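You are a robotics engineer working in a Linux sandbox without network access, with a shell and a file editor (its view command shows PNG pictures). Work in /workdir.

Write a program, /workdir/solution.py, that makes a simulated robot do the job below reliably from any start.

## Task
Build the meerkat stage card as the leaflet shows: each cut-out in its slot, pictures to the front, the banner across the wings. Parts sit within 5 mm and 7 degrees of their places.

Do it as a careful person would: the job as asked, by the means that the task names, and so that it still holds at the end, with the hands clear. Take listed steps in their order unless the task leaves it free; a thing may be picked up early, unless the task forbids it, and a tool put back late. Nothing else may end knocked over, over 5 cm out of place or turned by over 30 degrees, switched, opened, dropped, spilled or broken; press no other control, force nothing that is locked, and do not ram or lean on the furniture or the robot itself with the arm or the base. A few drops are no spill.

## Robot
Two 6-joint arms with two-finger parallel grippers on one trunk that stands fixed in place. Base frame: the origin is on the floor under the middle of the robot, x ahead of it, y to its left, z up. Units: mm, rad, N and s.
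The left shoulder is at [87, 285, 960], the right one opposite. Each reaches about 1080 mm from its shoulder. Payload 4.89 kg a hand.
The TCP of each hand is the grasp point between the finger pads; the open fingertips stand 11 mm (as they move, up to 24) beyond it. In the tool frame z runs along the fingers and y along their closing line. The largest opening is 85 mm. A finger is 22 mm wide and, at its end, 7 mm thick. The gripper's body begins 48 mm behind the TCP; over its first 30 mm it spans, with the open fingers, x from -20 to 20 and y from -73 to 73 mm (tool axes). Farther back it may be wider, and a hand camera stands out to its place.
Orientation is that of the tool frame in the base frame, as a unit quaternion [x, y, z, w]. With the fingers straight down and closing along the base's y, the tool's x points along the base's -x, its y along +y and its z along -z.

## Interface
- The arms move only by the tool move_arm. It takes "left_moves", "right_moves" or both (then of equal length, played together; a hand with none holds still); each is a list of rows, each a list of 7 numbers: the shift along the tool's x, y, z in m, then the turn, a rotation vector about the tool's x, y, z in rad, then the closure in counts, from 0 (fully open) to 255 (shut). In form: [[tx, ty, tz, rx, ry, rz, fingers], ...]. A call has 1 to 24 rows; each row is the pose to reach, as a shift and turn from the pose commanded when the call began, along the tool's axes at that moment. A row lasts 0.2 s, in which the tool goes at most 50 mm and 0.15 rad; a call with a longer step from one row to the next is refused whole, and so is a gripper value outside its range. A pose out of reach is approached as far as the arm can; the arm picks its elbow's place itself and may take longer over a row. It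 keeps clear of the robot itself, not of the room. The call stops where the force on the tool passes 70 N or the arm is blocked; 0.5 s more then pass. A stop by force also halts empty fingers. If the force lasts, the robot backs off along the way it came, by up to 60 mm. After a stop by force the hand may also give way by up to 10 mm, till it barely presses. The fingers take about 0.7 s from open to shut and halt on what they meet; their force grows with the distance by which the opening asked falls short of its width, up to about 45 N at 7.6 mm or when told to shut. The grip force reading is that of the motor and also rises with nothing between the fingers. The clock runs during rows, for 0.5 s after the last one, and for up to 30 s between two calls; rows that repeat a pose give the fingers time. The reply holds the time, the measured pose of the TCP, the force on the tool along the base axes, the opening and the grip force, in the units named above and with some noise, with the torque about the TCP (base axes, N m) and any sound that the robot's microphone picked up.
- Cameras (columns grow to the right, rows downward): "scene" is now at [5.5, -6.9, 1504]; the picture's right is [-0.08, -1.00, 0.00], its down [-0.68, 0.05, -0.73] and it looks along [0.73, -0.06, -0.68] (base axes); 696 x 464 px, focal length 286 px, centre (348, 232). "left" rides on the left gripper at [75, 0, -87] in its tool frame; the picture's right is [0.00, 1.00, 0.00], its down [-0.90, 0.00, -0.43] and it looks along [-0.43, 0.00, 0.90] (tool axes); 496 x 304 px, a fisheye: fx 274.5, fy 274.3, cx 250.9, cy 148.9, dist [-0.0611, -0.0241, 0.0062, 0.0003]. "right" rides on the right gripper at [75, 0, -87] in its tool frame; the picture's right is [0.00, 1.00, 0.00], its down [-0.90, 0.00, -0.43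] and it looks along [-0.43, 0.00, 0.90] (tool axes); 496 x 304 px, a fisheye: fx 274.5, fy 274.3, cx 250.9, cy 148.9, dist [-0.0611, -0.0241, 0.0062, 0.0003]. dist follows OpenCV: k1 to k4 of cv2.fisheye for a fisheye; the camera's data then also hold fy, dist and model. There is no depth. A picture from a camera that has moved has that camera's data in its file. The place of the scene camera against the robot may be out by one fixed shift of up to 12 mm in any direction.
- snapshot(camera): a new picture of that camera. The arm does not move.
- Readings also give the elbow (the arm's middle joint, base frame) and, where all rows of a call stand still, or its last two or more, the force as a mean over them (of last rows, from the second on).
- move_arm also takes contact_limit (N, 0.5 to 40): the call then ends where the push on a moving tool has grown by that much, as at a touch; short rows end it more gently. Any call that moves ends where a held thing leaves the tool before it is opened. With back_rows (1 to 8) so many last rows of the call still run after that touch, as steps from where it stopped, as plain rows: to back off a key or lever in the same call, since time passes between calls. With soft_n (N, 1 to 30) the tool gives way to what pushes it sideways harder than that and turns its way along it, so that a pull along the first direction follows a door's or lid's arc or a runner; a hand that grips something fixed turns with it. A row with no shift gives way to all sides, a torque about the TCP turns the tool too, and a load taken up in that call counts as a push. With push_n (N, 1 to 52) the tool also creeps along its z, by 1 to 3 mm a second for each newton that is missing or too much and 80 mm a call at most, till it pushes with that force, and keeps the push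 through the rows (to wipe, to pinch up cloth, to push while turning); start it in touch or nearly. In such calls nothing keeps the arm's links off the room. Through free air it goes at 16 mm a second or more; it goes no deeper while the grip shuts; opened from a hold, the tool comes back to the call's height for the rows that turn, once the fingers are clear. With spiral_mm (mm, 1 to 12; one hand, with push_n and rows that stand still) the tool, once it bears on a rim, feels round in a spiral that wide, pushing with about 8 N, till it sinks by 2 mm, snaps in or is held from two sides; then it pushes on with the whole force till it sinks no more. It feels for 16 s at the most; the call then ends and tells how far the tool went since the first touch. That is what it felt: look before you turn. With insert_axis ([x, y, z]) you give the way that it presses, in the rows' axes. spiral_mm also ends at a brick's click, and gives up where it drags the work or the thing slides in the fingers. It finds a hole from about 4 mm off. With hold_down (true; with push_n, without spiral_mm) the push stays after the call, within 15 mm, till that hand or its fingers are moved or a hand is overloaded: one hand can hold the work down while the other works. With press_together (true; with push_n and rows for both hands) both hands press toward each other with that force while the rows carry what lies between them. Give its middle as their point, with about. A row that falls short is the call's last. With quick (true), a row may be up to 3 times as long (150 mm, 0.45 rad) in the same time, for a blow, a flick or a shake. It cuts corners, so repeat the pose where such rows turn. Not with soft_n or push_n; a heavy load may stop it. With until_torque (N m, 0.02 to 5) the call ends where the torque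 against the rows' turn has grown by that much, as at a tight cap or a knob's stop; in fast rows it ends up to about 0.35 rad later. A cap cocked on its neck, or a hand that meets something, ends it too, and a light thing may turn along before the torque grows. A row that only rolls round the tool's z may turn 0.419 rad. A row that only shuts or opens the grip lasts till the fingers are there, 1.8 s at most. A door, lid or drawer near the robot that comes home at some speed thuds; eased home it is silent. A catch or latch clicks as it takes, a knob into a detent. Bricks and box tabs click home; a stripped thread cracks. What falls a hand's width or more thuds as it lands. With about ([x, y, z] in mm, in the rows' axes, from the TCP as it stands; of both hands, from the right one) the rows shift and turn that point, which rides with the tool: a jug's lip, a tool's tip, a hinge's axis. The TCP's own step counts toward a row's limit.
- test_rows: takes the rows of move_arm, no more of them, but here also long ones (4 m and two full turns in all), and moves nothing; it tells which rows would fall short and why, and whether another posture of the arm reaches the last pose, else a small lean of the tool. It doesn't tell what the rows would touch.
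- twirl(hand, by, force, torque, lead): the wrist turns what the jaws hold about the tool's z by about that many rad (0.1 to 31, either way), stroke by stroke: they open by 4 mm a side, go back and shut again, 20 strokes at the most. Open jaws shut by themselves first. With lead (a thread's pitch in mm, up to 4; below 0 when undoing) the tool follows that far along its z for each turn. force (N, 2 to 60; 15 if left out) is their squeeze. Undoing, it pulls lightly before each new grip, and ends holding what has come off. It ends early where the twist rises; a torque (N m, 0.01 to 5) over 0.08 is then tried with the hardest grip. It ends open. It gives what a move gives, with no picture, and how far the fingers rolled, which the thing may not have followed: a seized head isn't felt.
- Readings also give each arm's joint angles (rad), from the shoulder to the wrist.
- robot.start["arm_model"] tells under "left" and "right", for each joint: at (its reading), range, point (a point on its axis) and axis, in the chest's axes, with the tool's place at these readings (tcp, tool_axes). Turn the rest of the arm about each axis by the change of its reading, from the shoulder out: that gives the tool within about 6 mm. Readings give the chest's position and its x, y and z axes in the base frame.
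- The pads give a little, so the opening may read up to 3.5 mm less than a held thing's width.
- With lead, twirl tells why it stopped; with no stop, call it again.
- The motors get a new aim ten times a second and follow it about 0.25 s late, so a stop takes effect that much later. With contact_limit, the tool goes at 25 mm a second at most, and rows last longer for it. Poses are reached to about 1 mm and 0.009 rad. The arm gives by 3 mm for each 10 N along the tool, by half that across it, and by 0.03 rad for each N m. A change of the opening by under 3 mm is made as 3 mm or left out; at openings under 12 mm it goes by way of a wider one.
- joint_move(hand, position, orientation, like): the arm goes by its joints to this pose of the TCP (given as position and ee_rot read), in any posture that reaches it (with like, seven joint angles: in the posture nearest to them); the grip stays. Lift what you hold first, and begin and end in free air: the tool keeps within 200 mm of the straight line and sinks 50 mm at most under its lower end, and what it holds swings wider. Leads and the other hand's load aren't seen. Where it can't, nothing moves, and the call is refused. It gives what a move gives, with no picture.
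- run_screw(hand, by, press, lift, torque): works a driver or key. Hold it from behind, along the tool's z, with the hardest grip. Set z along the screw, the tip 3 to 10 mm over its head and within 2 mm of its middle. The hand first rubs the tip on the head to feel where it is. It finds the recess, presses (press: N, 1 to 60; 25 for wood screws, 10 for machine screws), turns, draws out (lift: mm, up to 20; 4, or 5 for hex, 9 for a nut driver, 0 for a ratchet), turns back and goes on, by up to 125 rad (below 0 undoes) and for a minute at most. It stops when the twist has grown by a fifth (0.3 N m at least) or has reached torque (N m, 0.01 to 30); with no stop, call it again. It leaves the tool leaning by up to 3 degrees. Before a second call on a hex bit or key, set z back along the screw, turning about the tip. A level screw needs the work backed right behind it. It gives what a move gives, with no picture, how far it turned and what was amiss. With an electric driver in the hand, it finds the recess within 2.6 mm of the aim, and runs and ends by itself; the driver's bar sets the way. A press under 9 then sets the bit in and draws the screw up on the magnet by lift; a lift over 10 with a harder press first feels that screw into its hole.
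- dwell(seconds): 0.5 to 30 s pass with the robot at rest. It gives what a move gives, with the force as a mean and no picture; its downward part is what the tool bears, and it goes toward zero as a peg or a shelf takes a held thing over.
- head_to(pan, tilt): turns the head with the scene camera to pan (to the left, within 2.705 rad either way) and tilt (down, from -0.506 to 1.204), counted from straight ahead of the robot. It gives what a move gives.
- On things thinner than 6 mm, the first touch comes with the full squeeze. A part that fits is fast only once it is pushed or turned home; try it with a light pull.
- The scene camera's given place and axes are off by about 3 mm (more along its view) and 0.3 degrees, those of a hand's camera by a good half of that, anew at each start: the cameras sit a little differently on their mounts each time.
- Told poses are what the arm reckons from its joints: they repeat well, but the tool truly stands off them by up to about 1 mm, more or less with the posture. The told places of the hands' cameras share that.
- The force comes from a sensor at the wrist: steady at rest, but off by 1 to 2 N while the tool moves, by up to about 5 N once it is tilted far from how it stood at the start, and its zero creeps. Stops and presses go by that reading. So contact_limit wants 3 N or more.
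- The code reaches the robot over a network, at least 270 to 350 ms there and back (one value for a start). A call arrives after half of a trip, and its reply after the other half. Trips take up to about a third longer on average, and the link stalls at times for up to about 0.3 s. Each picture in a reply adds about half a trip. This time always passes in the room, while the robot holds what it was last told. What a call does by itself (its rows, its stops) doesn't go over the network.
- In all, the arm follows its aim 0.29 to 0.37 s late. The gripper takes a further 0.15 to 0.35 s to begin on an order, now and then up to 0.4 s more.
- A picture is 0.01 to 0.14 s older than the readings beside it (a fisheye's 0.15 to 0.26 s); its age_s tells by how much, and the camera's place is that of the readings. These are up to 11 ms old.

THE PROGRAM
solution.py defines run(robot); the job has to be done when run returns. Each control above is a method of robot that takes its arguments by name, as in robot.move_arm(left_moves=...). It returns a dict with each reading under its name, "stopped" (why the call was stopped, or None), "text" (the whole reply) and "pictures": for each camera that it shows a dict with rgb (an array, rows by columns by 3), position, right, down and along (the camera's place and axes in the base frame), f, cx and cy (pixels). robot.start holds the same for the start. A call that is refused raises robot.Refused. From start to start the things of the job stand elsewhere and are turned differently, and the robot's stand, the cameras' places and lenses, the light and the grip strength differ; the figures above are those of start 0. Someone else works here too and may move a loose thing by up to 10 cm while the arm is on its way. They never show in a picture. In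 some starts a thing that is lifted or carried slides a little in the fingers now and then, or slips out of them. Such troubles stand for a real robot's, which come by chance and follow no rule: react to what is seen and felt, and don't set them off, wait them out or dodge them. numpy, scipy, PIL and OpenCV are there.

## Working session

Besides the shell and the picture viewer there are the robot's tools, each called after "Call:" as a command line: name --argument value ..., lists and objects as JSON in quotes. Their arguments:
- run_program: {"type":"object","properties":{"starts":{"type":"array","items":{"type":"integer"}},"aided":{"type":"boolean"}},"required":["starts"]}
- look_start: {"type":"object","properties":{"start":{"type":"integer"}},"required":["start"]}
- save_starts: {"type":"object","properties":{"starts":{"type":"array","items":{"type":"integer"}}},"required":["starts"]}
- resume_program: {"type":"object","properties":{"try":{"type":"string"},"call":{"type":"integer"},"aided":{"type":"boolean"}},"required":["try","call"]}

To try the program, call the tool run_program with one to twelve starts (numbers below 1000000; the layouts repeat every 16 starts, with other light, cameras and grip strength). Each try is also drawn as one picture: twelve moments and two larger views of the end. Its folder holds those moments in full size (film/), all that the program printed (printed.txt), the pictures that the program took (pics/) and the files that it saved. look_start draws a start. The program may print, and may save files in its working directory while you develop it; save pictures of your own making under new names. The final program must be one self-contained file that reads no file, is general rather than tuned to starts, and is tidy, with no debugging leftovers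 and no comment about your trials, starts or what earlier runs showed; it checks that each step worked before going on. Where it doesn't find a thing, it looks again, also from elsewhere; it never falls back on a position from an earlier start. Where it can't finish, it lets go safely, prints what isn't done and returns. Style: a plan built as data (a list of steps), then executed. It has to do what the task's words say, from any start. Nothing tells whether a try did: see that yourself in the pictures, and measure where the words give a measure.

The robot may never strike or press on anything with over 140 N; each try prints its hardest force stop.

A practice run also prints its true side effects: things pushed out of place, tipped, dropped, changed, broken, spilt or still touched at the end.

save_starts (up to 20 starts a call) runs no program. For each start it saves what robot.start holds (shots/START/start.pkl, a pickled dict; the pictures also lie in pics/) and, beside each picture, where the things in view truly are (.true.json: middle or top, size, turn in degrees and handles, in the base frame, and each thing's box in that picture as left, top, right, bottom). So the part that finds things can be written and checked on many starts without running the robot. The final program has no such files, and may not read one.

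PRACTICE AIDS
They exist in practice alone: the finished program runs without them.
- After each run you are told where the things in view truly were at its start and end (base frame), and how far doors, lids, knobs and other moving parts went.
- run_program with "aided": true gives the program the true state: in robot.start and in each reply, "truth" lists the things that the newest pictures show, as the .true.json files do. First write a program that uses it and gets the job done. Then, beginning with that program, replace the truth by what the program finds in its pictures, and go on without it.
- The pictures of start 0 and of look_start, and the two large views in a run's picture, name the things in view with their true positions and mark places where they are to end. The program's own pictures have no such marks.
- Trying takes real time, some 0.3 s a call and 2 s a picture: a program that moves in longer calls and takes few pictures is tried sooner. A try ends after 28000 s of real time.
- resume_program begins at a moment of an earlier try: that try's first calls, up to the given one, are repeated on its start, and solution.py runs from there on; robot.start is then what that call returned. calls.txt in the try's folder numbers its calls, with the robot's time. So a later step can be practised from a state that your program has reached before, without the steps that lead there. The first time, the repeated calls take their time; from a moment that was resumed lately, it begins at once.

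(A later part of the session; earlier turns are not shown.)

View /workdir/runs/033_start315/film.png

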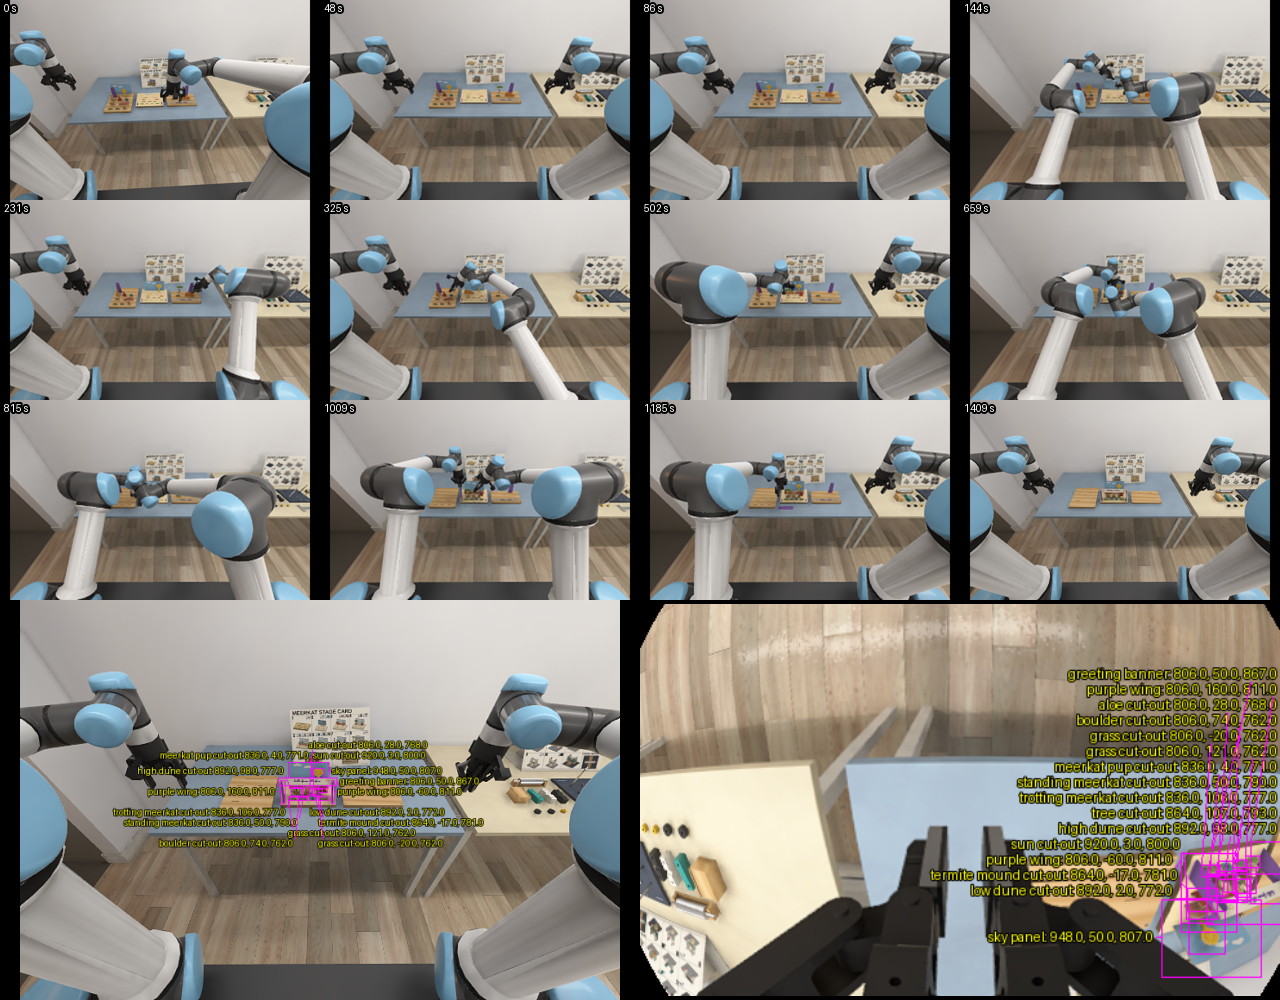

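```bash
cd /workdir && for s in 312 313 314 315 316 317 318 319 320 321 322 323; do echo "=== $s"; cat runs/033_start$s/printed.txt | cut -c1-220 | head -60; done; ls runs/033_start315/film
```

```text
=== 312
set up the tree: the tree has shifted in the fingers
set up the trotting meerkat: the trotting meerkat slipped out of the fingers
set up the standing meerkat: the standing meerkat has shifted in the fingers
The stage card is built.
=== 313
set up the termite mound: the termite mound has shifted in the fingers
set up the aloe: the aloe slipped out of the fingers
set up the wing: the wing slipped out of the fingers
The stage card is built.
=== 314
The stage card is built.
=== 315
set up the low dune: the low dune slipped out of the fingers
set up the tree: the tree slipped out of the fingers
set up the aloe: the left arm did not get through: it fell short
set up the wing: the wing has shifted in the fingers
set up the wing: the wing doesn't go into its slot
set up the wing: the wing doesn't go into its slot
set up the wing: the wing doesn't go into its slot
The stage card is built.
=== 316
The stage card is built.
=== 317
The stage card is built.
=== 318
The stage card is built.
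=== 319
set up the sun: the sun slipped out of the fingers
set up the high dune: the high dune slipped out of the fingers
The stage card is built.
=== 320
The stage card is built.
=== 321
set up the sun: the sun slipped out of the fingers
The stage card is built.
=== 322
The stage card is built.
=== 323
The stage card is built.
00_0s.png
01_48s.png
02_86s.png
03_144s.png
04_231s.png
05_325s.png
06_502s.png
07_659s.png
08_815s.png
09_1009s.png
10_1185s.png
11_1409s.png
```

```bash
cd /workdir && head -5 runs/033_start315/calls.txt | cut -c1-250; wc -l runs/033_start315/calls.txt; ls runs/033_start315/pics | wc -l; ls runs/033_start315/pics | tail -120 | grep png | tr '\n' ' '
```

```text
1 1.9 s move_arm
2 5.4 s move_arm
3 6.8 s head_to
4 8.3 s dwell
5 8.7 s snapshot
560 runs/033_start315/calls.txt
218
235_left.png 237_left.png 239_left.png 241_left.png 243_left.png 253_left.png 254_right.png 260_right.png 272_left.png 273_right.png 278_right.png 291_left.png 292_right.png 298_right.png 308_left.png 309_right.png 317_right.png 329_left.png 330_right.png 337_left.png 338_right.png 344_right.png 353_left.png 354_right.png 360_right.png 371_right.png 372_left.png 378_left.png 390_left.png 391_right.png 397_left.png 398_right.png 453_left.png 454_right.png 456_left.png 457_right.png 466_left.png 467_right.png 527_left.png 529_left.png 531_left.png 533_left.png 535_left.png 537_left.png 539_left.png 541_left.png 544_left.png 546_left.png 548_left.png 550_left.png 561_right.png 573_left.png 574_right.png 579_right.png 591_right.png 592_left.png 601_left.png 610_right.png 611_left.png 620_left.png 
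```

```bash
cd /workdir && awk '$2>1000' runs/033_start315/calls.txt | awk '{printf "%s:%s:%s ", $1,$2,$4}' | fold -w 200; echo; grep -n "doesn't go into\|has shifted\|def put_back\|def lay\|def set_down\|def give_up\|def let_go\|def regrip" solution.py; grep -n "^def \|^class \|^    def " solution.py | sed -n 60,200p
```

```text
394:1003.1:move_arm 395:1004.9:move_arm 396:1009.4:move_arm 397:1009.7:snapshot 398:1010.3:snapshot 399:1012.5:move_arm 400:1012.8:snapshot 401:1013.4:snapshot 402:1015.7:move_arm 403:1018.7:move_arm 
404:1020.4:move_arm 405:1022.3:move_arm 406:1024.5:move_arm 407:1029.0:move_arm 408:1030.7:move_arm 409:1035.2:move_arm 410:1035.5:snapshot 411:1036.1:snapshot 412:1038.6:move_arm 413:1040.8:move_arm 
414:1042.6:move_arm 415:1044.1:move_arm 416:1045.8:move_arm 417:1047.4:move_arm 418:1049.1:move_arm 419:1050.6:move_arm 420:1052.3:move_arm 421:1053.8:move_arm 422:1055.4:move_arm 423:1057.0:move_arm 
424:1058.7:move_arm 425:1060.2:move_arm 426:1062.0:move_arm 427:1063.7:move_arm 428:1065.4:move_arm 429:1066.9:move_arm 430:1068.6:move_arm 431:1070.2:move_arm 432:1071.8:move_arm 433:1073.4:move_arm 
434:1075.0:move_arm 435:1076.6:move_arm 436:1078.3:move_arm 437:1079.9:move_arm 438:1081.5:move_arm 439:1083.1:move_arm 440:1084.8:move_arm 441:1086.3:move_arm 442:1087.9:move_arm 443:1089.5:move_arm 
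444:1091.2:move_arm 445:1092.7:move_arm 446:1094.4:move_arm 447:1095.9:move_arm 448:1097.6:move_arm 449:1099.1:move_arm 450:1100.8:move_arm 451:1102.5:move_arm 452:1104.2:move_arm 453:1105.7:move_arm 
454:1107.4:move_arm 455:1108.9:move_arm 456:1110.5:move_arm 457:1112.1:move_arm 458:1113.8:move_arm 459:1115.3:move_arm 460:1117.5:move_arm 461:1122.0:move_arm 462:1124.5:move_arm 463:1129.4:move_arm 
464:1131.0:move_arm 465:1133.9:move_arm 466:1135.9:move_arm 467:1138.4:move_arm 468:1140.4:move_arm 469:1140.7:snapshot 470:1143.9:move_arm 471:1144.3:snapshot 472:1148.5:move_arm 473:1148.8:snapshot 
474:1154.1:move_arm 475:1154.4:snapshot 476:1159.7:move_arm 477:1160.0:snapshot 478:1164.2:move_arm 479:1164.6:snapshot 480:1176.8:move_arm 481:1177.2:snapshot 482:1180.4:move_arm 483:1180.7:snapshot 
484:1184.9:move_arm 485:1185.2:snapshot 486:1190.5:move_arm 487:1191.0:snapshot 488:1196.2:move_arm 489:1196.7:snapshot 490:1200.9:move_arm 491:1201.3:snapshot 492:1221.7:move_arm 493:1223.5:move_arm 
494:1229.4:move_arm 495:1231.9:move_arm 496:1235.2:move_arm 497:1238.0:move_arm 498:1240.2:move_arm 499:1243.5:move_arm 500:1248.7:move_arm 501:1249.0:snapshot 502:1251.6:move_arm 503:1255.4:move_arm 
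504:1258.7:move_arm 505:1260.3:move_arm 506:1261.9:move_arm 507:1264.4:move_arm 508:1269.6:move_arm 509:1273.7:move_arm 510:1275.6:move_arm 511:1281.7:move_arm 512:1284.1:move_arm 513:1284.5:snapshot 
514:1285.0:snapshot 515:1287.3:move_arm 516:1291.8:move_arm 517:1293.5:move_arm 518:1295.7:move_arm 519:1296.0:snapshot 520:1300.2:move_arm 521:1302.6:move_arm 522:1308.1:move_arm 523:1310.8:move_arm 
524:1312.6:move_arm 525:1315.0:move_arm 526:1319.1:move_arm 527:1321.2:move_arm 528:1327.3:move_arm 529:1329.0:move_arm 530:1329.3:snapshot 531:1329.9:snapshot 532:1332.2:move_arm 533:1334.2:move_arm 
534:1336.0:move_arm 535:1337.8:move_arm 536:1339.5:move_arm 537:1343.0:move_arm 538:1344.8:move_arm 539:1347.0:move_arm 540:1347.4:snapshot 541:1353.7:move_arm 542:1355.3:move_arm 543:1359.6:move_arm 
544:1363.1:move_arm 545:1364.7:move_arm 546:1367.8:move_arm 547:1373.9:move_arm 548:1378.1:move_arm 549:1378.4:snapshot 550:1379.0:snapshot 551:1381.3:move_arm 552:1386.3:move_arm 553:1388.2:move_arm 
554:1392.4:move_arm 555:1394.5:move_arm 556:1396.1:move_arm 557:1398.8:move_arm 558:1399.2:snapshot 559:1403.6:move_arm 560:1408.4:move_arm 
1703:                raise Trouble(f"the {part.name} has shifted in the fingers")
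1750:            raise Trouble(f"the {part.name} doesn't go into its slot")
603:class Sweep:
606:    def __init__(self, views, frame, low, high, spacing, depths=(0.0,)):
623:    def forget(self, pattern, frame):
631:    def best(self, pattern, angles=(0.0,), rows=None, tint_weight=0.5):
661:def search_near(views, pattern, frame, window, angles, spacing=1.5, depths=(0.0,), tint_weight=0.5):
670:def varied(scores, turns, middles):
681:class Scenery:
689:class Space:
694:    def __init__(self, views, card, low, high, scenery):
714:    def _gather(self, k, view, strange, scenery):
734:    def _cells(self, points, turns, places):
738:    def _likeness(self, cells, turns, places):
744:    def support(self, turns, places, thinning=1):
761:    def support_of(self, frame):
764:    def guesses(self):
802:def degrees(limit, step):
806:class Marks:
809:    def __init__(self, view, camera, pattern, frame, reach, blockers):
833:    def misfit(self, local, growth):
838:def fit(views, pattern, frame, spread, reaches=(4, 2.5, 1.5), mount_spread=np.zeros(6), blockers=NOTHING):
851:    def misfit(x):
872:def levelled(frame, height=None):
882:class Trouble(Exception):
886:class NoWay(Trouble):
890:def distance(a, b):
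894:class Arm:
895:    def __init__(self, robot, side):
908:    def _read(self, reply):
914:    def play(self, poses, **options):
936:    def go(self, *goals, stride=35.0, **options):
944:    def nudge(self, way, rows=1):
947:    def set_opening(self, opening):
952:    def within_reach(self, tool):
962:class Hold:
971:    def by_edges(self):
975:    def entry(self):
980:    def opening(self):
985:class Part:
998:    def depth(self):
1003:    def lift(self):
1006:    def leave(self, frame):
1011:    def take(self, hold):
1015:    def lose(self, frame):
1032:class Stage:
1035:    def __init__(self, robot):
1046:    def other(self, arm):
1049:    def goal(self, part):
1052:    def where(self, part):
1057:    def cloud(self, without=(), hands=()):
1064:    def boards(self):
1067:    def ground(self, points):
1077:    def board_points(self, inset=0.0):
1086:    def leaflet_points(self):
1092:    def surroundings(self, part):
1096:    def look(self, arm):
1104:    def elbow_room(self, arm, tool, other_tool):
1108:    def arm_room(self, arm, tool, cloud):
1113:    def route(self, arm, goal):
1149:    def travel(self, arm, goal):
1153:    def park(self, arm):
1159:    def working_room(self, part, hold, frames, cloud):
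1170:    def serving(self, part, holds, frames, only_best=False):
1181:    def all_holds(self, grips, arms):
1184:    def meeting(self, part, giver, taker):
1201:    def best_hold(self, part, holds, frames=()):
1215:    def next_hold(self, part):
1230:    def rescue_hold(self, part):
1267:    def slide_plan(self, part, frame):
1289:    def watch_pose(self, arm, part, frame):
1328:class Finder(Stage):
1331:    def find_boards(self):
1351:    def leaflet_in(self, views):
1361:    def tour(self, arm, poses, headroom=HEADROOM):
1375:    def nearest_arm(self, point):
1378:    def calibrate(self, arm):
1403:    def scan_rack(self, index, step_back):
1414:    def find_in_racks(self, step_back):
1428:    def find_parts(self):
1443:    def plinth_in(self, views, window=25):
1457:    def rise_from(self, point, height):
1463:    def find_plinth_again(self):
1470:    def look_at_plinth(self, arm):
1476:    def card_in(self, views, part, pattern, frame, spread=IN_PLANE_SPREAD, window=14):
1485:    def measure_grip(self, part, view):
1506:    def in_place(self, part, frame):
1512:    def look_round(self, card, spot, swing=0, span=250):
1517:    def find_in_slots(self, part, views):
1531:    def fit_fallen(self, card, views, guess):
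1546:    def scenery(self, spot):
1555:    def likeliest(self, card, views, spot, radius, guesses=()):
1572:    def find(self, part):
1599:class Builder(Finder):
1602:    def watch(self, part, frame):
1609:    def sink_beside(self, hold):
1615:    def grasp(self, part, hold, clear):
1633:    def slide_out(self, part):
1646:    def take(self, part):
1670:    def pass_on(self, part):
1694:    def line_up(self, part):
1708:    def lower(self, arm, goal, force):
1713:    def feel_for_slot(self, arm, goal, normal):
1728:    def feel_for_wings(self, arm, goal, along):
1740:    def insert(self, part):
1755:    def confirm(self, part):
1763:    def put_down(self, part):
1776:    def withdraw(self):
1781:    def recover(self, let_go):
1793:class Step:
1800:def make_plan(builder):
1813:def carry_out(step, builder):
1829:def run(robot):
```

View /workdir/runs/033_start315/film/10_1185s.png

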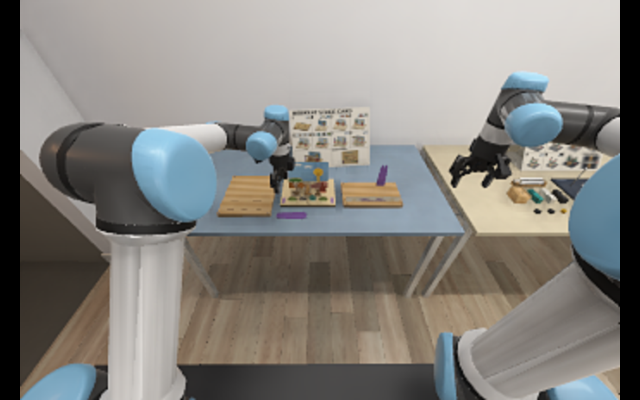

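```bash
cd /workdir && sed -n 1690,1838p solution.py
```

```text
            giver.arm.go(giver.arm.tool @ shift(n=-RUN_UP), stride=10)
            self.park(giver.arm)
        raise Trouble(f"no hand has a hold with which to place the {part.name}")

    def line_up(self, part):
        """Holds the part over its slot, as both hands' cameras see it."""
        for attempt in range(4):
            aim = self.goal(part) @ part.hold.grip
            self.travel(part.hold.arm, lifted(aim, part.lift))
            if not attempt:
                self.watch(part, self.goal(part))
            self.plinth = self.plinth_in([self.look(part.hold.arm)])
            if not self.measure_grip(part, self.look_at_plinth(self.watcher)):
                raise Trouble(f"the {part.name} has shifted in the fingers")
            if distance(aim, self.goal(part) @ part.hold.grip) < 4:
                return
        raise Trouble(f"the {part.name} doesn't stay over its slot")

    def lower(self, arm, goal, force):
        """Sinks straight down till it meets this force, and tells the height left over the goal."""
        arm.go(lifted(arm.tool, goal[2, 3] - arm.tool[2, 3] - 1.5), stride=1.2, contact_limit=force)
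        return arm.tool[2, 3] - goal[2, 3]

    def feel_for_slot(self, arm, goal, normal):
        """If the tab lands on the rim, slides it to and fro under a light press; tells the height left."""
        unloaded = arm.force[2]
        height = self.lower(arm, goal, 3)
        for step in SLOT_STEPS:
            if height < TAB_DEPTH - 3.5:
                break
            arm.nudge(step * normal)
            if arm.force[2] - unloaded < 1.5:
                height = self.lower(arm, goal, 3)
        for force in (4, 6):
            if 2 < height < TAB_DEPTH - 3.5:
                height = self.lower(arm, goal, force)
        return height

    def feel_for_wings(self, arm, goal, along):
        """A wing may lean out of its notch's reach: tries the banner a little to either side."""
        height = self.lower(arm, goal, 3)
        for offset in WING_OFFSETS:
            if height < 2:
                break
            arm.go(pose(offset * along) @ lifted(goal, height + 2), stride=2)
            height = self.lower(arm, goal, 5)
        if height < 2 and distance(arm.tool, goal) > 2:
            arm.go(lifted(goal, height), stride=1.5)
        return height

    def insert(self, part):
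        arm, card = part.hold.arm, self.goal(part)
        goal = card @ part.hold.grip
        arm.go(lifted(goal, part.depth + 3), stride=5)
        if part.card.shape.tab:
            height = self.feel_for_slot(arm, goal, card[:3, 2])
        else:
            height = self.feel_for_wings(arm, goal, card[:3, 0])
        if height > 3:
            arm.go(lifted(arm.tool, part.lift - height), stride=5)
            raise Trouble(f"the {part.name} doesn't go into its slot")
        part.leave(card)
        arm.set_opening(NARROW)
        arm.go(lifted(arm.tool, part.lift), stride=8)

    def confirm(self, part):
        """Checks in a picture that the part stands in its place."""
        match = self.card_in([self.look_at_plinth(self.watcher)], part, part.card.placed, self.goal(part))
        if match.score < 0.4 or not self.in_place(part, match.frame):
            part.lose(self.goal(part))
            raise Trouble(f"the {part.name} doesn't stand in its place")
        part.set_up = True

    def put_down(self, part):
        """Lowers a held part onto the table before the plinth and lets go of it."""
        arm = part.hold.arm
        above = pose(apply(self.plinth, (0, -PLINTH_SIZE[1] / 2 - 50, 0)),
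                     turn((0, 0, attitude(arm.tool)[2])) @ FINGERS_DOWN)
        lowest = apply(above @ inverse(part.hold.grip), part.card.cloud)[:, 2].min()
        above = lifted(above, self.level + 50 - lowest)
        self.travel(arm, above)
        arm.go(lifted(above, -90), stride=4, contact_limit=4)
        part.lose(self.where(part))
        arm.set_opening(min(WIDE, arm.gap + 3 * PLAY))
        arm.go(above, stride=10)

    def withdraw(self):
        for arm in sorted(self.arms, key=lambda arm: arm.tool[0, 3]):
            if not arm.part:
                self.park(arm)

    def recover(self, let_go):
        """After trouble with a part in hand, takes the free hand out of the way."""
        for part in (part for part in self.parts if part.hold):
            with suppress(Trouble):
                self.park(self.other(part.hold.arm))
                if let_go:
                    self.put_down(part)


# ----------------------------------------------------------------- the plan

@dataclass
class Step:
    aim: str
    actions: list       # each checks its own result and raises Trouble; all can be begun again
    tries: int = 3
    part: Part = None   # the step is over as soon as this part is set up


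def make_plan(builder):
    handling = [builder.find, builder.take, builder.pass_on, builder.line_up, builder.insert, builder.confirm]
    return [
        Step("find the plinth and the racks", [builder.find_boards]),
        *[Step(f"calibrate the {arm.side} camera", [partial(builder.calibrate, arm)]) for arm in builder.arms],
        Step("find the cut-outs", [builder.find_parts], 2),
        *[Step(f"set up the {part.name}",
               [builder.find_plinth_again, *[partial(action, part) for action in handling]], 10, part)
          for part in builder.parts],
        Step("take the hands clear", [builder.withdraw]),
    ]


def carry_out(step, builder):
    """Tells whether the step got done within its tries."""
    troubles = []
    while len(troubles) < step.tries:
        try:
            for action in step.actions:
                if not (step.part and step.part.set_up):
                    action()
            return True
        except Trouble as trouble:
            print(f"{step.aim}: {trouble}")
            troubles.append(str(trouble))
            builder.recover(let_go=troubles.count(troubles[-1]) % 3 == 0 or len(troubles) == step.tries)
    return False


def run(robot):
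    builder = Builder(robot)
    plan = make_plan(builder)
    for number, step in enumerate(plan):
        if not carry_out(step, builder):
            with suppress(Trouble):
                builder.withdraw()
            print("Not done:", "; ".join(step.aim for step in plan[number:]))
            return
    print("The stage card is built.")
```

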